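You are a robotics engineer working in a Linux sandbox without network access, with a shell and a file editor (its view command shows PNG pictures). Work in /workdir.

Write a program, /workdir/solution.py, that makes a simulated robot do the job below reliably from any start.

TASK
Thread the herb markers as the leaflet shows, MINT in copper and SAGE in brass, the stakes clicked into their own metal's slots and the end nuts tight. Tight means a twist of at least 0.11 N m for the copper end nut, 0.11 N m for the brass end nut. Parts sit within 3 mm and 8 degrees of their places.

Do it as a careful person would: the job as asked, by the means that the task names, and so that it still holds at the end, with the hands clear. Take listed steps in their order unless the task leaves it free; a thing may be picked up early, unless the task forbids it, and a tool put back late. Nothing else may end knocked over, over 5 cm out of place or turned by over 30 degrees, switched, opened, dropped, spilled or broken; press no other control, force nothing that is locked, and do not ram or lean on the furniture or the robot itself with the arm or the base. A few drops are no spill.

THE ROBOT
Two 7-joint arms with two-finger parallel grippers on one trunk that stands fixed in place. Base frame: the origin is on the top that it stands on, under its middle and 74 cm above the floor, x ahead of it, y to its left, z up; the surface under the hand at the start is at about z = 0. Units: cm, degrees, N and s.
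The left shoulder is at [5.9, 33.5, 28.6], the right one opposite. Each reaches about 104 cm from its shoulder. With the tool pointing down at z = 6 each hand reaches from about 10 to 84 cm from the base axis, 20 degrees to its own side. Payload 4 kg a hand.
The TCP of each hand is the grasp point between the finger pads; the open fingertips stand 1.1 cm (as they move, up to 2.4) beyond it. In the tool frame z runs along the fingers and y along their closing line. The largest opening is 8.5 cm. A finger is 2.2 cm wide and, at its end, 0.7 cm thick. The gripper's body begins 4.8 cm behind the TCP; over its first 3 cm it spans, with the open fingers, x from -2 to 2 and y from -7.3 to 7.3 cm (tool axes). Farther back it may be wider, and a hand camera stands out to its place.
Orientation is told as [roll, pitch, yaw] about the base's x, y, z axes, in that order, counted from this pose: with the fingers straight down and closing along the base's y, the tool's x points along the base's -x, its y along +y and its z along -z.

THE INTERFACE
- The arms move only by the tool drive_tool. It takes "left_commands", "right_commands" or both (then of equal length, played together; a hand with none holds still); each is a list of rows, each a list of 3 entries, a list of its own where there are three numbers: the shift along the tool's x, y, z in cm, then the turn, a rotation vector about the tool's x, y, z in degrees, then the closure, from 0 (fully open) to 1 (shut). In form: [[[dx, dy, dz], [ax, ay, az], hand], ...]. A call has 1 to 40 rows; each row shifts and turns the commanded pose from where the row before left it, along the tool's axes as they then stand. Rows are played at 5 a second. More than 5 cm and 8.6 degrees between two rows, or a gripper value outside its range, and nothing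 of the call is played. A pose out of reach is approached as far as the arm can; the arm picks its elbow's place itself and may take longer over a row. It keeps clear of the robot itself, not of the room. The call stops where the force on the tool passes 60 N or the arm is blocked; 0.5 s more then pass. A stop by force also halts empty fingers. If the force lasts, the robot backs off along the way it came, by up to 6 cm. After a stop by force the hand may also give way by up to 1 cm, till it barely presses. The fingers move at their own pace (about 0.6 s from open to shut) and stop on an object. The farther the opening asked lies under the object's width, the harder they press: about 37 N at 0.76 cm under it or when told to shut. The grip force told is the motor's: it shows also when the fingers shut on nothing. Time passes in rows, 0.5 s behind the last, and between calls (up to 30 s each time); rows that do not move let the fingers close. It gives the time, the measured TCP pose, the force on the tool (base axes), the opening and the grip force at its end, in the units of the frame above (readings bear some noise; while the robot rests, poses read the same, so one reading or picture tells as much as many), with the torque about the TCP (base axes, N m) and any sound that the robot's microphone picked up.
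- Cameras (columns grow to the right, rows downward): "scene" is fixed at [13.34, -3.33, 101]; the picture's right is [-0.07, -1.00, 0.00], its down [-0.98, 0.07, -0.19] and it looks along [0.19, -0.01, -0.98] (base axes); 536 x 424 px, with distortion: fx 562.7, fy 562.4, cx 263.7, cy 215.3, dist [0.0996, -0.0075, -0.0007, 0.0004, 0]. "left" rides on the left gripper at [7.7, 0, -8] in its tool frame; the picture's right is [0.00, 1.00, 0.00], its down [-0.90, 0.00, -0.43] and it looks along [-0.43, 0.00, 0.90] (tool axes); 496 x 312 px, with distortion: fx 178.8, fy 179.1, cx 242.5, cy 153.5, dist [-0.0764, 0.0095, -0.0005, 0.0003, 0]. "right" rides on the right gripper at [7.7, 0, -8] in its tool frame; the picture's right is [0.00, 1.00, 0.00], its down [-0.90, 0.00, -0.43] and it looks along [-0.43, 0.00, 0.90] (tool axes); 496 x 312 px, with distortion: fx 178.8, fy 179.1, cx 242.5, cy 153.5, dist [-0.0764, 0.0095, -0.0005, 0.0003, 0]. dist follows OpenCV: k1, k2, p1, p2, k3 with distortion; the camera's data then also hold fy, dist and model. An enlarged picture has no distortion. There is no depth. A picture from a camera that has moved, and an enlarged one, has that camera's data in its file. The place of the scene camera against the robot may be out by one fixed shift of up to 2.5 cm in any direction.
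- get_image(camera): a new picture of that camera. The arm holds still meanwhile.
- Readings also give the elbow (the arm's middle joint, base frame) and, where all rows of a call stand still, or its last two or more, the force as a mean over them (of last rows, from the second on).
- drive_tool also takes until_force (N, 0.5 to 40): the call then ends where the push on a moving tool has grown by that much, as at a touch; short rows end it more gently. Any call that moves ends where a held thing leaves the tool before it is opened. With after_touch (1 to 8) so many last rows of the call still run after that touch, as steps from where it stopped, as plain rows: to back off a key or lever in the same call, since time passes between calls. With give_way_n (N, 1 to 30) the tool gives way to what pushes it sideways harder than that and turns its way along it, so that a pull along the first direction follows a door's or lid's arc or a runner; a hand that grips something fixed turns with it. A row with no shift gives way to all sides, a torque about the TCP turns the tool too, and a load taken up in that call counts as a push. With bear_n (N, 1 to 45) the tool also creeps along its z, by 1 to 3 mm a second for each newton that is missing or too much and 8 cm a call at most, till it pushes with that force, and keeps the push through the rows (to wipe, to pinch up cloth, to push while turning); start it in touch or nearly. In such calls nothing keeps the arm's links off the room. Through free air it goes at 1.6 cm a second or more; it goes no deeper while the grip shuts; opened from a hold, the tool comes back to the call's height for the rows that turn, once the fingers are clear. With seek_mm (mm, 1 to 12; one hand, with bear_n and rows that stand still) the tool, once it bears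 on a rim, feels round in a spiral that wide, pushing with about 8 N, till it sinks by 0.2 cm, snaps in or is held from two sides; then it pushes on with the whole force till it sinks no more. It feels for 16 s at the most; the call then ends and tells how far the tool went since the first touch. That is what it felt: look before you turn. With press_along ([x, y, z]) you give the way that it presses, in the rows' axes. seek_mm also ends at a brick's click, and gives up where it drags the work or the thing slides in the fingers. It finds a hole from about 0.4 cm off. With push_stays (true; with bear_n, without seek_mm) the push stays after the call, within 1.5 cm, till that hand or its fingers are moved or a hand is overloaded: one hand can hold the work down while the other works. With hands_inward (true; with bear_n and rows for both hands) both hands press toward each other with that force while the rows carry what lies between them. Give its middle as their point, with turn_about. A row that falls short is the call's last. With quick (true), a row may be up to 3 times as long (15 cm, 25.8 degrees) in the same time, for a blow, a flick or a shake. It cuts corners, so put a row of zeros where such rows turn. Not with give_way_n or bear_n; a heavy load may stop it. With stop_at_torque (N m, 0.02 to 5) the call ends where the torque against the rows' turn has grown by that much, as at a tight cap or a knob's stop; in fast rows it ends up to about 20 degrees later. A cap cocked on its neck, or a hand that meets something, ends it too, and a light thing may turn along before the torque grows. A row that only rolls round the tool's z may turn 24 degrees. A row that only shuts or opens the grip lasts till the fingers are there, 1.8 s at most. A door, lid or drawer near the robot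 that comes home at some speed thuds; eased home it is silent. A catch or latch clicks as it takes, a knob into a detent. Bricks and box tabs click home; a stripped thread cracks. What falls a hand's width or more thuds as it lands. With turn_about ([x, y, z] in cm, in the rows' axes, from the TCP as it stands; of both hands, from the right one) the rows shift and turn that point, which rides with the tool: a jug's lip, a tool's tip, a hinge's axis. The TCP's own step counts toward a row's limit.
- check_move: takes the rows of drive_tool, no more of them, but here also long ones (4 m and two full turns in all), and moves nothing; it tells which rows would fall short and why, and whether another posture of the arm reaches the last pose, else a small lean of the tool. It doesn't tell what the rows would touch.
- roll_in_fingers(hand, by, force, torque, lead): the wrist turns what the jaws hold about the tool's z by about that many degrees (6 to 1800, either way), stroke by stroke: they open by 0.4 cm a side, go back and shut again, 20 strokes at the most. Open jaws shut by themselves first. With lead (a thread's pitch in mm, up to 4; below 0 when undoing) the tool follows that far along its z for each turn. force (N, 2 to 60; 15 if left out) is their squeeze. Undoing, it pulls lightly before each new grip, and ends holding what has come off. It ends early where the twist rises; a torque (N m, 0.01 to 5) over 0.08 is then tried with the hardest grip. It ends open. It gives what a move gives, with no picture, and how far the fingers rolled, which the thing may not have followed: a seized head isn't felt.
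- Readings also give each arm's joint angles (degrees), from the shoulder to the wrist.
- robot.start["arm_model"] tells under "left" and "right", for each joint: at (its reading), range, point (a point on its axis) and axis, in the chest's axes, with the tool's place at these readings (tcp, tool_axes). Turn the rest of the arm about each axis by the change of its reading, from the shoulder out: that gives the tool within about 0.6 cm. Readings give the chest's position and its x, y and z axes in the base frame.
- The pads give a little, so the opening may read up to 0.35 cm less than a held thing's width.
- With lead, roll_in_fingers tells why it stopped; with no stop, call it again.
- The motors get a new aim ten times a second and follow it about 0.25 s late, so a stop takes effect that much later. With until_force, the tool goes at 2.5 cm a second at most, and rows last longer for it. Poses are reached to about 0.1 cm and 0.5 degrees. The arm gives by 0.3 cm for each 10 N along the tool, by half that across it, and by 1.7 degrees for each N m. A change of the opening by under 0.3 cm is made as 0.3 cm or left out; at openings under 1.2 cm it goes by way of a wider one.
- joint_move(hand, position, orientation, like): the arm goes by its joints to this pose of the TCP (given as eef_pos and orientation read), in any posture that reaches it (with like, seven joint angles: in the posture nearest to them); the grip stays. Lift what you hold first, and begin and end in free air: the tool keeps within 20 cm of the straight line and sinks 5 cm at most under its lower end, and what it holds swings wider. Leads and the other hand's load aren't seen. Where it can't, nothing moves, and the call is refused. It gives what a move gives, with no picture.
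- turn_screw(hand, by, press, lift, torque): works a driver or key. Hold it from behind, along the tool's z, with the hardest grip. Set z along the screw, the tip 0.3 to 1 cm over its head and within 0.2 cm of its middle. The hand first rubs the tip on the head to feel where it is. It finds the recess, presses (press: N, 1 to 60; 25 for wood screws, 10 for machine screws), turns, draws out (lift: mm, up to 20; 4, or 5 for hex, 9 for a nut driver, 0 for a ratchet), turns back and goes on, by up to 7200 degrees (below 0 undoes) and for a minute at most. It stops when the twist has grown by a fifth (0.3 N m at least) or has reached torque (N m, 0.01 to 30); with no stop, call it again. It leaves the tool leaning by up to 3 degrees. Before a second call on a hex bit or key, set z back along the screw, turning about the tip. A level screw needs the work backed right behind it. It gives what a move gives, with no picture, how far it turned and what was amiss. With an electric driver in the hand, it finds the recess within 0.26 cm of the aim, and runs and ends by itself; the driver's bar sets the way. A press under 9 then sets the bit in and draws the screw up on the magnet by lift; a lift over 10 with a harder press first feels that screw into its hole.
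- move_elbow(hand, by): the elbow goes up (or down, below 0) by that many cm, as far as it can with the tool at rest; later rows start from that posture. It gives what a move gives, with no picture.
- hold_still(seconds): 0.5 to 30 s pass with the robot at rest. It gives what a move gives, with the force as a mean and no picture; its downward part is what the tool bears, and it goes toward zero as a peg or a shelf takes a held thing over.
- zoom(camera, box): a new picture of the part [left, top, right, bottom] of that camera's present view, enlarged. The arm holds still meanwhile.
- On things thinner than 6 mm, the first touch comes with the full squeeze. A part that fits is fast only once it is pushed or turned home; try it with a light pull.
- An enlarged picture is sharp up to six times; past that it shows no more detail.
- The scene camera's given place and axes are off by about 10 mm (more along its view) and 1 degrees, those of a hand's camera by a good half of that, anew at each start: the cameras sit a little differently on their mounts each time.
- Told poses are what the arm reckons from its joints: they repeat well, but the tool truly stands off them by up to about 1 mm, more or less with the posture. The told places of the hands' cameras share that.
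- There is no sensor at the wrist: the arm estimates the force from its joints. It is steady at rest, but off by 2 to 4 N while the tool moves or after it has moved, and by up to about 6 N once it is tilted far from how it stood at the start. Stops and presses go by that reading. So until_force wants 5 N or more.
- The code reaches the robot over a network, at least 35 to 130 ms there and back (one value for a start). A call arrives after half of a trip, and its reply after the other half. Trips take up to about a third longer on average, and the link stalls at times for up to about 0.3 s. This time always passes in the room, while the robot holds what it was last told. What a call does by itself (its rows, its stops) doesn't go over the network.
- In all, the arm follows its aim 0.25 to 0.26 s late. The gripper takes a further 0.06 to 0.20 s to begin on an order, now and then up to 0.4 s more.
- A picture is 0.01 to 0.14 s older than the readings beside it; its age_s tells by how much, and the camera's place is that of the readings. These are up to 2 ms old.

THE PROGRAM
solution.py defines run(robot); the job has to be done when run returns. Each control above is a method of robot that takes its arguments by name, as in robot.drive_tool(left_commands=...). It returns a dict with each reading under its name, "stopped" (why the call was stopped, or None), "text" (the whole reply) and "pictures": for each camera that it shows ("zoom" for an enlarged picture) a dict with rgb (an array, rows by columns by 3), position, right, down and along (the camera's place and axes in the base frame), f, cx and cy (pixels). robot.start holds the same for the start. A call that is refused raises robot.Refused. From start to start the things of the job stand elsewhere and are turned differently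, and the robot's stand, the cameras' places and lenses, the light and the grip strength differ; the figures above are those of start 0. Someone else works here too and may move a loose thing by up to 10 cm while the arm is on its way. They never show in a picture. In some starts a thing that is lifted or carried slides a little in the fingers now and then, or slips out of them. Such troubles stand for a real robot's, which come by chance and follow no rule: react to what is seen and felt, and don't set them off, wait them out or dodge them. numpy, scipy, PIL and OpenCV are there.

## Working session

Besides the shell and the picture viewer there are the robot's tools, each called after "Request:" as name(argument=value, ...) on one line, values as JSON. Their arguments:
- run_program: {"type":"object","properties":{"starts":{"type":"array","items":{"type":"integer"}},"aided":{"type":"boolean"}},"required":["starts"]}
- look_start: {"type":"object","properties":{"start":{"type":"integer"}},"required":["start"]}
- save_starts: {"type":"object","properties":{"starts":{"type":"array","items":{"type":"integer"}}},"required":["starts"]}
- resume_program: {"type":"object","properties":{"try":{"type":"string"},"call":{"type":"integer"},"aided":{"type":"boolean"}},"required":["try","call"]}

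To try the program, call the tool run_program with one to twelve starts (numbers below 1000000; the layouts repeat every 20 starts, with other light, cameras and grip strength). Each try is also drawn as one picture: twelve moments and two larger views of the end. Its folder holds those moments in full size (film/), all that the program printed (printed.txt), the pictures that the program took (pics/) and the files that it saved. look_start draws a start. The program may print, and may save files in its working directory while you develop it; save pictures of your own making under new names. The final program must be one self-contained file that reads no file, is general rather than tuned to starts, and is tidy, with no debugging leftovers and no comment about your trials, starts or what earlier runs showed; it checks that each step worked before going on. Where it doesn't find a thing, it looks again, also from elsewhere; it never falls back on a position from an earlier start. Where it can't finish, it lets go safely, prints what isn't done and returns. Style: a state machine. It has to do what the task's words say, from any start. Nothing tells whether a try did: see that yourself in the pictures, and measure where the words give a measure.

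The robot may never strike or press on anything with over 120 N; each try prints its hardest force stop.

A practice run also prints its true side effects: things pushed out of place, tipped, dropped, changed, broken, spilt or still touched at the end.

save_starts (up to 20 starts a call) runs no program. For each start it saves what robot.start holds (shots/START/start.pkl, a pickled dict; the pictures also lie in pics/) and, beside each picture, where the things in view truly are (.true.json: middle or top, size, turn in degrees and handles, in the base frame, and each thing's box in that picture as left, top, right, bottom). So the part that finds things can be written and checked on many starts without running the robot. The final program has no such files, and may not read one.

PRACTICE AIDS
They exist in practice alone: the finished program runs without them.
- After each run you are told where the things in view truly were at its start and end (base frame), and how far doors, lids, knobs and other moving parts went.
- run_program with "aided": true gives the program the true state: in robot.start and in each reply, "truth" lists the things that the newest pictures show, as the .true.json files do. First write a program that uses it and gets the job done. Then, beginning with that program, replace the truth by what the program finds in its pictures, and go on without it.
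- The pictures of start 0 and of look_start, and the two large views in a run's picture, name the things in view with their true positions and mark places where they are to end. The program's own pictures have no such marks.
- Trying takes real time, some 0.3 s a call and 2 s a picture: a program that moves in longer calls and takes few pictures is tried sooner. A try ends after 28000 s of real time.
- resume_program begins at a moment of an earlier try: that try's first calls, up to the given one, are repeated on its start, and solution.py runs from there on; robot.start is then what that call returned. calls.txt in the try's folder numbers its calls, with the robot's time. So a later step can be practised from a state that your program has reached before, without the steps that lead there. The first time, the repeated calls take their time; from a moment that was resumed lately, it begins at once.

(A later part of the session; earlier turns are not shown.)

```bash
cd /workdir && cat dev/l_plan.py
```

```text
# ---------------------------------------------------------------- planning grasps

Grasp = collections.namedtuple("Grasp", "cost tool hover posture opening width held")
LEANS = np.arange(-25.0, 61.0, 5.0)
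LEANING_UPS = np.column_stack([np.sin(np.radians(LEANS)), 0 * LEANS, -np.cos(np.radians(LEANS))])
APPROACH, LIFT = 6.0, 7.0


def padded_hand(*gaps):
    """The hand at several openings, with room to spare round all but its pads."""
    balls = np.unique(np.vstack([hand_balls(gap) for gap in gaps]), axis=0)
    return balls + np.outer(balls[:, 3] > 0, (0, 0, 0, 0.5))


def readiness(kind, held, width):
    """How far a held part is tilted, as a share of what threading allows; infinite if the pads stand out below it."""
    held = kind.righted(held, -Z)
    tips = carry(inverse(held), grid((-PAD_HALF, PAD_HALF), (-width / 2, width / 2), [fingertip(width)]))
    if tips[:, 2].min() < 0.05 - kind.half:
        return np.inf
    return angle_between(held[:3, 2], -Z) / (8 if kind.shape is NUT else 18)


def landings(kind, held, width):
    """For each lean of the tool, the cost of putting a held part down like that, and the TCP's height for it."""
    ups = LEANING_UPS @ held[:3, :3]
    upright = np.abs(ups[:, 2]) if kind.reversible else ups[:, 2]
    lying = np.abs(ups[:, :2]).max(axis=1) if kind.letter else np.linalg.norm(ups[:, :2], axis=1)
    tilts = np.degrees(np.arccos(np.clip([upright, lying], -1, 1)))
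    costs = np.where(tilts <= 20, (tilts / 12) ** 2 + [[0], [8]], np.inf).min(axis=0)
    resting = kind.depth(ups) - LEANING_UPS @ held[:3, 3]
    pads = PAD_HALF * np.abs(LEANING_UPS[:, 0]) - fingertip(width) * LEANING_UPS[:, 2]
    drops = np.maximum(pads + 0.15 - resting, 0.03)
    return np.where(drops < 0.6, costs + (LEANS / 45) ** 2 + 2 * drops, np.inf), resting + drops


def prospect(kind, held, width):
    """What it will cost to get a part that is held like this on to its rod."""
    tilt = readiness(kind, held, width)
    return 3 * tilt if tilt < 0.7 else 4 + landings(kind, held, width)[0].min()


def pinches(kind, frame):
    """Closing lines for the fingers: each with the part's width, its axes once squeezed, and a cost."""
    axes = frame[:3, :3]
    if kind.letter:
        lines = [(sign * axis, 2 * kind.half) for axis in axes.T for sign in (1, -1)]
    else:
        level = unit(np.cross(axes[:, 2], Z) + 1e-3 * np.cross(axes[:, 2], X))
        lines = [(line, 2 * kind.radius) for line in turn(axes[:, 2], np.arange(0, 360, 15)) @ level]
        lines += [(sign * axes[:, 2], 2 * kind.half) for sign in (1, -1)]
    for line, width in lines:
        slope = abs(angle_between(line, Z) - 90)
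        for share in ((1, 0.5, 0) if kind.letter and slope > 10 else (1,)) if slope < 42 else ():
            levelled = unit(line * (1, 1, share))
            yield levelled, width, swing(line, levelled) @ axes, slope * (0.06 - 0.04 * share)


def plan_grasp(rig, hand, spot):
    """The grasp of a part that promises the least trouble, or None."""
    kind, options = spot.kind, []
    for line, width, axes, cost in pinches(kind, spot.frame):
        down = unit(line * line[2] - Z)
        for lean in np.arange(-30, 61, 5):
            rotation = np.column_stack([np.cross(line, down), line, down]) @ turn(Y, lean)
            held = pose(rotation.T @ axes, (0, 0, fingertip(width) - kind.hold))
            repeats = sum(turn_between(pose(rotation), tool) < 35 for tool in spot.grasps)
            own = cost + (lean / 50) ** 2 + 3 * repeats
            outlook = min(prospect(kind, shifted(held, x * X), width) for x in (-0.4, 0, 0.4))
            options.append((own + outlook, own, rotation, axes, width))
    near = {name: [block for block in blocks if block.distance(spot.place) < (16 if isinstance(name, Spot) else 40)]
            for name, blocks in rig.things.items() if name is not spot}
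    floors = near.pop("workspace") + near.pop("boards")
    things = [block for blocks in near.values() for block in blocks] + rig.robot_blocks(hand)
    best = Grasp(np.inf, *[None] * 6)
    for bound, own, rotation, axes, width in sorted(options, key=lambda option: option[0]):
        if bound >= best.cost:
            break
        tool = pose(rotation, spot.place - rotation[:, 2] * (fingertip(width) - kind.hold))
        posture, strain = rig.posture(hand, [tool @ pose(place=-APPROACH * Z), tool, shifted(tool, LIFT * Z)])
        if bound + strain >= best.cost:
            continue
        for spare in (1.6, 0.8):
            offsets = grid((0, 0.4, -0.4, 0.7, -0.7), kind.hold + np.array([0, 0.3, -0.2 if kind.hold > 0.25 else 0.6]))
            helds = [pose(rotation.T @ axes, (x, 0, fingertip(width) - depth)) for x, depth in offsets]
            tools = np.array([pose(axes, spot.place) @ inverse(held) for held in helds])
            balls = np.concatenate([place_balls(tools, padded_hand(width + spare, width))] + [
                place_balls(tools @ pose(place=-back * Z), padded_hand(width + spare)) for back in (1.2, 3, APPROACH)], axis=1)
            over_floor, room = clearance(balls, floors), clearance(balls, things)
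            costs = (own + strain + 0.8 * (spare < 1) + np.abs(offsets[:, 0]) + np.abs(offsets[:, 1] - kind.hold)
                     + 6 * np.maximum(0.28 - over_floor, 0) + 1.5 * np.maximum(1 - room, 0))
            for k in np.flatnonzero((over_floor > 0.1) & (room > 0.05)):
                cost = costs[k] + prospect(kind, helds[k], width)
                if cost < best.cost:
                    best = Grasp(cost, tools[k], tools[k] @ pose(place=-APPROACH * Z), posture, width + spare, width, helds[k])
    return best if best.tool is not None else None


def plan_set_down(rig, bench, hand, kind, held, width):
    """Tool poses above and at a free place where a held part comes to lie as upright as can be, and a posture."""
    costs, heights = landings(kind, held, width)
    hand_shape, options = padded_hand(width, width + 1.4), []
    floors, things = rig.things["workspace"] + rig.things["boards"], rig.blocks(but=("workspace", "boards"))
    for k, (far, place) in itertools.product(np.argsort(costs)[:4], bench.free_places(rig.tool(hand)[:3, 3])):
        rotations = [downward(yaw, LEANS[k]) for yaw in range(0, 360, 30)]
        tools = [pose(rotation, place - (rotation @ held[:3, 3]) * (1, 1, 0) + heights[k] * Z) for rotation in rotations]
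        balls = place_balls(tools, hand_shape)
        for tool, over_floor, room in zip(tools, clearance(balls, floors), clearance(balls, things + rig.robot_blocks(hand))):
            if over_floor > 0.1 and room > 0.3:
                options.append((costs[k] + far + max(1.5 - room, 0), [shifted(tool, LIFT * Z), tool]))
    return rig.choose(hand, options)


def plan_stake_grasp(rig, hand, metal, stake):
    """Tool poses above and at the collar of a lying stake, and a posture."""
    options = []
    for side, lean in itertools.product((1, -1), (0, 15, -15, 30, -30)):
        line = side * unit(np.cross(Z, stake[:3, 2]))
        down = unit(np.cross(line, stake[:3, 2])) * side
        rotation = np.column_stack([np.cross(line, down), line, down]) @ turn(Y, lean)
        depth = 0.6 - PAD_HALF * abs(np.sin(np.radians(lean))) * 0.8
        tool = pose(rotation, carry(stake, Z * COLLAR / 2) - rotation[:, 2] * (fingertip(1.8) - depth))
        tools = [tool @ pose(place=-LIFT * Z), tool, shifted(tool, LIFT * Z)]
        balls = place_balls(tools[:2], padded_hand(1.8, 3.2))
        if clearance(balls, rig.blocks(but=(metal,)) + rig.robot_blocks(hand)).min() > 0.05:
            options.append((abs(lean) / 15 + 2 * (side < 0), tools))
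    return rig.choose(hand, options)


def stake_balls(held):
    return np.column_stack([carry(held, np.linspace(*STAKE_ENDS, 14)), np.full(14, 0.7)])


def rod_grasps():
    """The two poses, in a stake's frame, of a tool that holds its rod end on, closing across the blade."""
    return [pose(np.column_stack([-side * X, side * Y, -Z]), Z * (ROD_TIP + PALM + 0.6)) for side in (1, -1)]


def plan_hand_over(rig, giver, held):
    """The giver's pose and posture for offering a stake's rod, and the taker's grasp in the stake's frame."""
    taker, side, best = OTHER[giver], rig.arms[giver].side, (np.inf, None)
    giving_hand = [block.moved(inverse(held)) for block in hand_blocks(3.5)]
    for x, y, z, yaw, tilt, spin, grasp in itertools.product(
            (30, 36), (8, 18), (22, 27), (0, 25, -25), (35, 50), (0, 180), rod_grasps()):
        stake = pose(turn(Z, yaw) @ turn(X, side * tilt) @ turn(Z, spin), (x, side * y, z))
        giving, taking = stake @ inverse(held), [stake @ grasp @ pose(place=-8 * Z), stake @ grasp]
        room = min(clearance(place_balls(giving, np.vstack([hand_balls(3.5), stake_balls(held)])), rig.blocks()).min(),
                   clearance(place_balls(taking, hand_balls(2.5)), rig.blocks()).min())
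        if room > 2.5 and giving[2, 2] < 0 and clearance(place_balls(grasp, hand_balls(2.5)), giving_hand).min() > 0.3:
            posture, strain = rig.posture(giver, [giving, giving @ pose(place=-APPROACH * Z)])
            cost = strain + rig.posture(taker, taking)[1] + z / 50
            best = min(best, (cost, (giving, posture, grasp)), key=lambda pair: pair[0])
    if best[1] is None:
        raise Setback("there is no place to hand the stake over")
    return best[1]
```

```bash
cd /workdir && sed -n 1,300p dev/m_job.py
```

```text
# ---------------------------------------------------------------- the job

WORDS = {"copper": "MINT", "brass": "SAGE"}
Step = collections.namedtuple("Step", "metal kind")
STEPS = [Step(metal, None) for metal in WORDS] + [Step(metal, GLASS_BEAD) for metal in WORDS]
STEPS += [Step(metal, CUBES[WORDS[metal][-layer]]) for layer in (1, 2, 3, 4) for metal in ("brass", "copper")]
STEPS += [Step(metal, NUTS[metal]) for metal in WORDS]

OVERVIEWS = np.array([(30, 23, 0), (30, -23, 0), (31, 0, 0), (21, 12, 0), (21, -12, 0), (43, 14, 0), (43, -14, 0),
                      (24, 34, 0), (24, -38, 0), (42, 34, 0), (42, -38, 0)], float)
CALIBRATION_VIEWS = ((-45, 0, 7), (-135, 0, -7), (-180, 25, 0), (-225, 0, 7), (-90, -20, -7), (0, 20, 0), (45, 0, -7))
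TOUCH = 6.0
NUT_TORQUE, NUT_PITCH, MOST_TURNS = 0.17, 0.8, 10
TWIST_ALLOWANCE = 1.5
MOST_SETBACKS = 10

State = enum.Enum("State", "SURVEY CALIBRATE NEXT_STEP SEARCH FIND_STAKE PICK_STAKE HAND_OVER INSERT FIND_PART "
                           "PICK_PART SET_DOWN THREAD TIGHTEN CHECK SQUARE RECOVER WITHDRAW END")


class Hold:
    """What a hand holds: the thing's pose in the tool frame and its width between the pads."""

    def __init__(self, hand, frame, width):
        self.hand, self.frame, self.width = hand, frame, width


class Job:
    """A state machine: each state is the method of the same name, which gives the state that follows."""

    def __init__(self, robot):
        self.rig = Rig(robot)
        self.bench = Bench(self.rig)
        self.steps = list(STEPS)
        self.overviews, self.wide_views = [], list(self.rig.lenses.values())
        self.uncalibrated = list(HANDS)
        self.hand, self.hold, self.spot = HANDS[0], None, None
        self.ways_out = {}
        self.last_seen = None
        self.setbacks = self.searches = self.misses = self.checks = 0
        self.resume = State.SURVEY

    def run(self):
        state = State.SURVEY
        while state is not State.END:
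            try:
                state = getattr(self, state.name.lower())()
            except Setback as setback:
                print(f"{state.name}: {setback}")
                self.setbacks += 1
                if state is not State.RECOVER:
                    self.resume = state
                state = State.END if state is State.WITHDRAW else State.RECOVER
        for step in self.steps:
            print(f"Not done: {self.describe(step)}")

    @staticmethod
    def describe(step):
        return f"{step.kind.name} on the {step.metal} stake" if step.kind else f"{step.metal} stake in its slot"

    @property
    def step(self):
        return self.steps[0]

    @property
    def finding(self):
        return State.FIND_PART if self.step.kind else State.FIND_STAKE

    def hand_for(self, place):
        return "left" if place[1] > self.bench.jig[1, 3] / 2 else "right"

    # --- helpers for holding and for close quarters

    def take_hold(self, hand, frame, width):
        self.hold = Hold(hand, frame, width)
        self.rig.loads[hand] = np.array([[*frame[:3, 3], 1.3]]) if self.step.kind else stake_balls(frame)

    def end_hold(self):
        self.rig.loads[self.hold.hand], self.hold = NO_LOAD, None

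    def held_pose(self):
        return self.rig.tool(self.hold.hand) @ self.hold.frame

    def still_held(self):
        """Checks by the opening that the thing is between the pads."""
        if self.rig.gap(self.hold.hand) < 0.55 * self.hold.width:
            self.end_hold()
            raise Setback("it has slipped out of the fingers")

    def measure_hold(self, leeway=0.07):
        """Looks at how the thing sits in the fingers."""
        self.still_held()
        hand, frame, kind = self.hold.hand, self.held_pose(), self.step.kind
        if kind:
            found = in_fingers(kind, frame, self.rig.look(hand, frame[:3, 3], 2.0), leeway)
        else:
            view = self.rig.look(hand, carry(frame, np.outer((-BLADE, 2), Z)), 1.0)
            found = stake_in_fingers(frame, view, self.hold.width < 1)
        if found is None:
            raise Setback("it is not to be seen between the fingers")
        self.take_hold(hand, inverse(self.rig.tool(hand)) @ found, self.hold.width)

    def carry_to(self, goal, posture):
        self.last_seen = self.held_pose()[:3, 3]
        self.rig.travel(self.hold.hand, goal, posture)
        self.still_held()

    def come_out(self, hand):
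        """Takes a hand back from close quarters into free air."""
        if hand in self.ways_out:
            shift, level = self.ways_out[hand]
            here = self.rig.aims[hand]
            self.rig.go(hand, shifted(here, shift * max(level - here[:3, 3] @ shift, 0)))
            del self.ways_out[hand]

    def mark_way_out(self, hand, direction, goal):
        self.ways_out[hand] = (direction, goal[:3, 3] @ direction)

    def feel_to(self, hand, goal, step, slack=0.0):
        """A slow move that ends at a touch; tells whether it came within the slack of its goal."""
        arrived = self.rig.glide(hand, goal, step, until_force=TOUCH)
        return arrived or np.linalg.norm(self.rig.tool(hand)[:3, 3] - goal[:3, 3]) < slack

    def seek(self, hand):
        """Feels round for the hole or slot under what the hand holds."""
        down = self.rig.tool(hand)[:3, :3].T @ -Z
        self.rig.drive(hand, self.rig.rest_rows(hand, 5), bear_n=8, seek_mm=4, press_along=down.tolist())
        self.rig.aims[hand] = self.rig.tool(hand)

    def check_jig(self, hand):
        """Looks at the jig from above its slot, so that the next moves go by where it stands now."""
        moved = self.bench.track_jig(self.rig.look(hand, carry(self.bench.jig, JIG_CORNERS), 1.0))
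        if moved is None:
            moved = self.bench.track_jig(self.rig.look_round(hand))
        if moved is None or moved > 1.5:
            raise Setback("the jig is not where it was")

    def overview(self, middle):
        hand = "left" if middle[1] >= 0 else "right"
        tool = self.rig.viewpoint(middle, 45, 0, 11)
        self.rig.park(OTHER[hand])
        if self.rig.posture(hand, [tool])[0] is None or self.rig.hand_room(hand, tool)[0] < 2:
            tool = self.rig.take_vantage(hand, middle, 40, 11)[0]
        else:
            self.rig.travel(hand, tool)
        corners = grid((-21, 21), (-30, 30), [0.0]) @ turn(Z, heading(tool[:3, 0])).T
        return hand, self.rig.look(hand, middle + corners)

    # --- getting to know the bench

    def survey(self):
        for middle in OVERVIEWS[len(self.overviews):max(len(self.overviews) + 1, 3)]:
            hand, view = self.overview(middle)
            self.overviews.append(view)
            self.wide_views.append(self.rig.look_round(hand))
        self.bench.find_fixtures(self.overviews, self.wide_views)
        if self.uncalibrated:
            return State.CALIBRATE
        return State.NEXT_STEP

    def calibrate(self):
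        rig, bench, hand, views = self.rig, self.bench, self.uncalibrated[0], []
        rig.park(OTHER[hand])
        for yaw, lean, aside in CALIBRATION_VIEWS:
            tool = rig.viewpoint(bench.jig[:3, 3], 20, yaw + 15 * rig.arms[hand].side, lean, aside)
            if len(views) < 6 and rig.hand_room(hand, tool)[0] > 2 and rig.posture(hand, [tool])[0] is not None:
                rig.travel(hand, tool)
                views.append(rig.look(hand, carry(bench.jig, JIG_CORNERS), 1.2))
        jig, share = settle_eye(views, bench.jig) if len(views) > 3 else (None, 0)
        if share < JIG_MATCH:
            rig.eyes[hand].error = np.eye(4)
            bench.track_jig(self.overview(bench.jig[:3, 3] * (1, 1, 0))[1])
            raise Setback("the views of the jig do not agree")
        self.uncalibrated.pop(0)
        if not self.uncalibrated:
            bench.find_fixtures(self.overviews, self.wide_views)
        bench.jig = copper_first(jig, views)
        bench.publish()
        if self.uncalibrated:
            return State.CALIBRATE
        for view, middle in zip(self.overviews, OVERVIEWS):
            view.screens += rig.screens
            bench.take_in(view, middle)
        return State.NEXT_STEP

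    def next_step(self):
        self.setbacks = self.searches = self.misses = self.checks = 0
        self.last_seen = None
        return self.finding if self.steps else State.WITHDRAW

    def search(self):
        """Takes another overview, beginning where the thing was last seen."""
        middles = list(OVERVIEWS)
        if self.last_seen is not None:
            last = np.clip(self.last_seen, (20, -36, 0), (44, 32, 0))
            middles = [last] + sorted(middles, key=lambda middle: np.linalg.norm(middle - last))
        if self.searches >= len(middles):
            print(f"Nothing is to be found for: {self.describe(self.step)}")
            return State.WITHDRAW
        middle, self.searches = middles[self.searches], self.searches + 1
        view = self.overview(middle)[1]
        if view.frames(carry(self.bench.jig, JIG_CORNERS)).all():
            self.bench.track_jig(view)
        self.bench.track_boards(view)
        self.bench.take_in(view, middle)
        return self.finding

    def look_in_stereo(self, hand, points, spare, shunned=()):
        tools, views = self.rig.take_vantage(hand, np.mean(points, axis=0), 21, 0, (-7, 7), shunned), []
        for tool in tools:
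            if views:
                self.rig.go(hand, tool)
            views.append(self.rig.look(hand, points, spare))
        return views

    # --- the stakes

    def find_stake(self):
        metal, bench = self.step.metal, self.bench
        if metal not in bench.stakes:
            return State.SEARCH
        guess = bench.stakes[metal]
        self.hand, self.last_seen = self.hand_for(guess[:3, 3]), guess[:3, 3]
        found = locate_stake(metal, guess, self.look_in_stereo(self.hand, carry(guess, STAKE_ENDS), 1.5))
        del bench.stakes[metal]
        if found is not None:
            bench.stakes[metal] = found
        bench.publish()
        return State.SEARCH if found is None else State.PICK_STAKE

    def pick_stake(self):
        rig, bench, hand, metal = self.rig, self.bench, self.hand, self.step.metal
        stake = bench.stakes[metal]
        (hover, tool, _), posture = plan_stake_grasp(rig, hand, metal, stake)
        rig.grip(hand, 3.2)
        rig.travel(hand, hover, posture)
        view = rig.look(hand, carry(stake, np.outer((-BLADE, 4), Z)), 1.0)
        seen, share = fit(STAKE, stake, [view], (0.3, 0.3, 0.02, 0.01, 0.01, 1), (0.3, 0.2, 0.1, 0.05), np.eye(3))
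        if share < 0.45:
            raise Setback("the stake is not where it was")
        tool = seen @ inverse(stake) @ tool
        self.mark_way_out(hand, Z, shifted(tool, LIFT * Z))
        rig.go(hand, tool @ pose(place=-2.5 * Z))
        if not self.feel_to(hand, tool, 0.5, 0.3):
            raise Setback("the fingers met something on their way to the stake")
        if abs(rig.grip(hand, 0) - 1.8) > 0.3:
            raise Setback("the fingers did not close on the collar")
        self.take_hold(hand, inverse(tool) @ seen, 1.8)
        del bench.stakes[metal]
        bench.publish()
        self.come_out(hand)
        self.searches = 0
        return State.HAND_OVER

    def hand_over(self):
        rig, giver = self.rig, self.hold.hand
        taker = OTHER[giver]
        rig.park(taker)
        self.measure_hold()
        giving, posture, grasp = plan_hand_over(rig, giver, self.hold.frame)
        self.carry_to(giving, posture)
        rig.grip(taker, 2.5)
        tool = self.held_pose() @ grasp
        rig.things["offered"] = [Block.capsule(*carry(self.held_pose(), STAKE_ENDS), 0.5)]
        try:
            (before, _), posture = rig.choose(taker, [(0, [tool @ pose(place=-8 * Z), tool])])
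            rig.travel(taker, before, posture)
        finally:
            del rig.things["offered"]
        self.last_seen = self.held_pose()[:3, 3]
        self.measure_hold()
        tool = self.held_pose() @ grasp
        rig.go(taker, tool @ pose(place=-7.5 * Z))
        self.mark_way_out(taker, -tool[:3, 2], tool @ pose(place=-8 * Z))
        if not self.feel_to(taker, tool, 0.5, 0.7):
            raise Setback("the fingers met something on their way to the rod")
        if not 0.3 < rig.grip(taker, 0) < 0.7:
            raise Setback("the fingers did not close on the rod")
        frame = inverse(rig.tool(taker)) @ self.held_pose()
        self.end_hold()
        self.take_hold(taker, shifted(frame, -frame[1, 3] * Y), 0.48)
        del self.ways_out[taker]
        rig.grip(giver, 3.5)
        self.mark_way_out(giver, -giving[:3, 2], giving @ pose(place=-APPROACH * Z))
        self.come_out(giver)
        return State.INSERT

    def insert(self):
        rig, bench, hand, metal = self.rig, self.bench, self.hold.hand, self.step.metal
        rig.park(OTHER[hand])
        self.measure_hold()

        def tool_for(yaw, height):
            return bench.seat(metal) @ pose(turn(Z, yaw), Z * height) @ inverse(self.hold.frame)

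        options = [(0, [tool_for(yaw, height) for height in (BLADE + 3.5, -0.6)]) for yaw in (0, 180)]
        tools, posture = rig.choose(hand, [option for option in options
                                           if rig.hand_room(hand, option[1], load=NO_LOAD).min() > 0.5])
```

```bash
cd /workdir && sed -n 300,570p dev/m_job.py
```

```text
                                           if rig.hand_room(hand, option[1], load=NO_LOAD).min() > 0.5])
        yaw = 0 if tools is options[0][1] else 180
        self.carry_to(tools[0], posture)
        self.last_seen = bench.seat(metal)[:3, 3]
        self.check_jig(hand)
        self.measure_hold()
        self.mark_way_out(hand, Z, tools[0])
        rig.go(hand, tool_for(yaw, BLADE + 1.0))
        self.measure_hold()
        rig.go(hand, tool_for(yaw, BLADE + 0.5))
        if not self.feel_to(hand, tool_for(yaw, BLADE - 1.2), 0.2):
            self.seek(hand)
        self.still_held()
        height = self.held_pose()[2, 3] - JIG_TOP
        if height > BLADE - 0.9:
            raise Setback("the blade did not find the slot")
        if not self.feel_to(hand, shifted(rig.aims[hand], Z * min(0.7 - height, 0)), 0.5):
            self.seek(hand)
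            if self.held_pose()[2, 3] - JIG_TOP > 1.0:
                raise Setback("the blade sticks in the slot")
        aim, clicked = rig.aims[hand], False
        for _ in range(14):
            aim = shifted(aim, -0.3 * Z)
            rig.glide(hand, aim, 0.15)
            clicked |= any(sound in rig.state["text"] for sound in ("snap", "click"))
            if rig.state["stopped"] or rig.force(hand)[2] > (22 if clicked else 48):
                break
            rig.aims[hand] = aim
        if not clicked:
            raise Setback("the stake did not click into its slot")
        rig.go(hand, shifted(rig.tool(hand), 0.02 * Z))
        return self.leave_on_rod(2.5)

    # --- the small parts

    def find_part(self):
        spot = self.bench.likeliest(self.step.kind, 1 + self.searches // 3)
        if spot is None:
            return State.SEARCH
        self.spot, self.hand = spot, self.hand_for(spot.place)
        if spot.kind is None:
            spot.looks.append(self.rig.tool(self.hand))
            views = self.look_in_stereo(self.hand, [spot.place], 2.0, spot.looks[:-1])
            spot.looks[-1] = views[0].tool
            self.bench.identify(spot, views)
            return State.FIND_PART
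        return State.PICK_PART

    def pick_part(self):
        rig, spot, kind = self.rig, self.spot, self.step.kind
        self.last_seen, plans = spot.place, []
        for hand in (self.hand, OTHER[self.hand]):
            if not plans or plans[0][0].cost > 11:
                rig.park(OTHER[hand])
                plans += [(plan, hand) for plan in [plan_grasp(rig, hand, spot)] if plan]
        if not plans:
            spot.kind = None
            raise Setback(f"there is no way to grasp the {kind.name}")
        plan, hand = min(plans, key=lambda pair: pair[0].cost)
        spot.grasps.append(plan.tool)
        rig.park(OTHER[hand])
        rig.grip(hand, plan.opening)
        rig.travel(hand, plan.hover, plan.posture)
        seen = follow(kind, spot.frame, rig.look(hand, spot.place, 2.2), 0.5, 6 if kind.letter else 0)
        spot.kind, spot.looks = None, []
        if seen is None:
            raise Setback(f"the {kind.name} is not where it was")
        tool = (seen @ inverse(spot.frame) if kind.letter else pose(place=seen[:3, 3] - spot.place)) @ plan.tool
        self.mark_way_out(hand, Z, shifted(tool, LIFT * Z))
        rig.go(hand, tool @ pose(place=-2.4 * Z))
        if not self.feel_to(hand, tool, 0.5, 0.2):
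            raise Setback(f"the fingers met something on their way to the {kind.name}")
        if abs(rig.grip(hand, 0) - plan.width) > 0.3:
            raise Setback(f"the fingers did not close on the {kind.name}")
        self.take_hold(hand, plan.held, plan.width)
        self.bench.remove(spot)
        self.searches = 0
        self.measure_hold(0.4)
        self.come_out(hand)
        return self.routing()

    def routing(self):
        """The state that deals with what is held."""
        if not self.step.kind:
            return State.INSERT if self.hold.width < 1 else State.HAND_OVER
        ready = readiness(self.step.kind, self.hold.frame, self.hold.width) <= 1
        return State.THREAD if ready and self.misses < 2 else State.SET_DOWN

    def set_down(self):
        rig, hand, kind = self.rig, self.hold.hand, self.step.kind
        for _ in range(3):
            held = self.hold.frame
            (above, tool), posture = plan_set_down(rig, self.bench, hand, kind, held, self.hold.width)
            self.carry_to(above, posture)
            self.last_seen = carry(tool, held[:3, 3])
            self.measure_hold()
            if np.linalg.norm((held - self.hold.frame)[:3, 3]) < 0.15 and turn_between(held, self.hold.frame) < 6:
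                break
        self.mark_way_out(hand, Z, above)
        rig.go(hand, shifted(tool, 2 * Z))
        self.feel_to(hand, tool, 0.4)
        self.bench.add(Spot(self.held_pose()[:3, 3], turn(Z, kind.hue)[:2, 0] * kind.strength))
        rig.grip(hand, self.hold.width + 1.4)
        self.end_hold()
        self.come_out(hand)
        self.misses = 0
        self.setbacks += 0.5
        return State.FIND_PART if self.setbacks < MOST_SETBACKS else State.WITHDRAW

    def thread(self):
        rig, bench, hand, (metal, kind) = self.rig, self.bench, self.hold.hand, self.step
        rig.park(OTHER[hand])

        def tool_for(yaw, bottom):
            part = bench.seat(metal) @ pose(turn(Z, yaw + TWIST_ALLOWANCE), Z * (bottom + kind.half))
            return part @ inverse(kind.righted(self.hold.frame, -Z))

        def lowest():
            return max(bench.stack_height(metal) + 0.1, ROD_TIP + PALM + 0.35 - self.hold.frame[2, 3] - kind.half)

        options, yaws = [], range(0, 360, 90 if kind.letter else 30)
        for yaw in yaws:
            tools = [tool_for(yaw, bottom) for bottom in (ROD_TIP + 3, lowest())]
            room = rig.hand_room(hand, tools, 3.0, but=(metal,), load=NO_LOAD).min()
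            cost = max(2 - room, 0) if room > 0.3 else np.inf
            if kind.shape is NUT:
                posture = rig.posture(hand, tools)[0]
                cost += np.inf if posture is None else 4 - rig.arms[hand].wrist_room(posture) / 90
            options.append((cost, tools))
        tools, posture = rig.choose(hand, options)
        yaw = next(yaw for yaw, option in zip(yaws, options) if option[1] is tools)
        self.carry_to(tools[0], posture)
        self.last_seen = bench.seat(metal)[:3, 3]
        self.check_jig(hand)
        self.measure_hold()
        if self.routing() is not State.THREAD:
            return self.routing()
        self.mark_way_out(hand, Z, tools[0])
        rig.go(hand, tool_for(yaw, ROD_TIP + 0.5))
        self.misses += 1
        if not self.feel_to(hand, tool_for(yaw, ROD_TIP - 1.2), 0.2):
            self.seek(hand)
        self.still_held()
        bottom = self.held_pose()[2, 3] - kind.half - JIG_TOP
        if kind.shape is NUT:
            if abs(bottom - ROD_TIP + 0.35) > 0.45:
                raise Setback("the nut did not find the rod")
            return State.TIGHTEN
        if bottom > ROD_TIP - 0.9:
            raise Setback(f"the {kind.name} did not find the rod")
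        self.feel_to(hand, shifted(rig.aims[hand], Z * (lowest() - bottom)), 0.5)
        return self.leave_on_rod(3.0)

    def tighten(self):
        rig, bench, hand, metal = self.rig, self.bench, self.hold.hand, self.step.metal
        tool = rig.tool(hand)
        down, count = tool[:3, :3].T @ -Z, int(np.clip((rig.arms[hand].wrist_room(rig.joints(hand)) - 15) // 8, 1, 40))
        rig.drive(hand, [[[0.0] * 3, (8 * down).tolist(), 1.0]] * count, turn_about=self.hold.frame[:3, 3].tolist(),
                  bear_n=5, press_along=down.tolist())
        rig.aims[hand] = rig.tool(hand)
        axis = self.held_pose()[:3, 3]
        rig.grip(hand, 2.8)
        self.end_hold()
        floor = JIG_TOP + bench.stack_height(metal) + 0.3 + fingertip(1.7)
        yaw = heading(-rig.tool(hand)[:3, 0]) + min(8 * count, 170)
        rig.go(hand, pose(downward(yaw), (*axis[:2], floor + 0.45)))
        for _ in range(MOST_TURNS // 2):
            lead = NUT_PITCH if rig.tool(hand)[2, 3] > floor else NUT_PITCH / 8
            reply = rig.call("roll_in_fingers", hand=hand, by=720, force=15, torque=NUT_TORQUE, lead=lead)
            rig.aims[hand] = rig.tool(hand)
            if "torque asked" in str(reply["stopped"]):
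                return self.leave_on_rod(3.0)
        raise Setback("the nut does not come tight")

    # --- checking

    def leave_on_rod(self, opening):
        self.hand = self.hold.hand if self.hold else self.hand
        self.rig.grip(self.hand, opening)
        if self.hold:
            self.end_hold()
        self.bench.stacks.setdefault(self.step.metal, [])
        self.bench.publish()
        self.mark_way_out(self.hand, Z, pose(place=Z * (JIG_TOP + ROD_TIP + 6.5)))
        self.come_out(self.hand)
        self.checks = 0
        return State.CHECK

    def check(self):
        """Looks, from another side each time, whether the thing sits in its place."""
        rig, bench, hand, (metal, kind) = self.rig, self.bench, self.hand, self.step
        self.checks += 1
        frame = bench.seat(metal) @ pose(place=Z * (bench.stack_height(metal) + kind.half if kind else 0))
        aside = rig.aims[hand] @ pose(place=6 * X)
        if self.checks == 1 and rig.hand_room(hand, aside)[0] > 1.5 and rig.posture(hand, [rig.aims[hand], aside])[0] is not None:
            rig.go(hand, aside)
        else:
            rig.take_vantage(hand, frame[:3, 3] + Z, 24, -25, shunned=[rig.tool(hand)])
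        bench.track_jig(rig.look(hand, carry(bench.jig, JIG_CORNERS), 1.0))
        frame = bench.seat(metal) @ pose(place=Z * (bench.stack_height(metal) + kind.half if kind else 0))
        view = rig.look(hand, frame[:3, 3], 2.5)
        view.screens = [screen for screen in view.screens if screen not in rig.things[metal][kind is not None:]]
        seen = seated(kind, frame, view)
        if seen is None:
            if self.checks < 3:
                return State.CHECK
            if not kind:
                del bench.stacks[metal]
                bench.publish()
            raise Setback(f"not to be seen: {self.describe(self.step)}")
        if kind and kind.letter and abs(wrap(heading(seen[:3, 0]) - heading(frame[:3, 0]) - 1, 90)) > 3.5 and self.misses < 4:
            self.spot.frame = seen
            return State.SQUARE
        if kind:
            bench.stacks[metal].append(kind)
            bench.publish()
        self.steps.pop(0)
        return State.NEXT_STEP

    def square(self):
        """Turns the top cube square to the jig."""
        rig, bench, hand, metal = self.rig, self.bench, self.hand, self.step.metal
        self.misses += 1
        seat, cube = bench.seat(metal), self.spot.frame
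        twist = wrap(heading(cube[:3, 0]) - heading(seat[:3, 0]) - TWIST_ALLOWANCE, 90)
        height = max(cube[2, 3] + fingertip(1.8) - 0.5, JIG_TOP + ROD_TIP + PALM + 0.35)
        options = []
        for yaw in heading(cube[:3, 0]) + np.arange(0, 360, 90):
            tools = [pose(downward(yaw - back), (*seat[:2, 3], z))
                     for back, z in ((0, JIG_TOP + ROD_TIP + 6), (0, height), (twist, height))]
            if rig.hand_room(hand, tools, 3.4, but=(metal,)).min() > 0.3:
                options.append((0, tools))
        (above, around, squared), posture = rig.choose(hand, options)
        rig.grip(hand, 3.4)
        rig.travel(hand, above, posture)
        self.mark_way_out(hand, Z, above)
        if self.feel_to(hand, around, 0.5, 0.3):
            rig.grip(hand, 1.6)
            rig.go(hand, squared)
        return self.leave_on_rod(3.0)

    # --- when something has gone wrong, and the end

    def recover(self):
        rig = self.rig
        if self.setbacks >= MOST_SETBACKS:
            return State.WITHDRAW
        if self.hold and rig.gap(self.hold.hand) < 0.55 * self.hold.width:
            self.end_hold()
        for hand in list(self.ways_out):
            rig.aims[hand] = rig.tool(hand)
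            if rig.gap(hand) < 2.6 and not (self.hold and self.hold.hand == hand):
                rig.grip(hand, 2.8)
            self.come_out(hand)
        if self.resume in (State.SURVEY, State.CALIBRATE):
            return self.resume
        if self.hold:
            return self.routing()
        return State.CHECK if self.resume is State.SQUARE else State.SEARCH

    def withdraw(self):
        """Puts down what is still held and takes both hands clear."""
        for hand in list(self.ways_out):
            self.come_out(hand)
        for hand in HANDS:
            self.rig.park(hand)
        return State.END


def run(robot):
    Job(robot).run()
```

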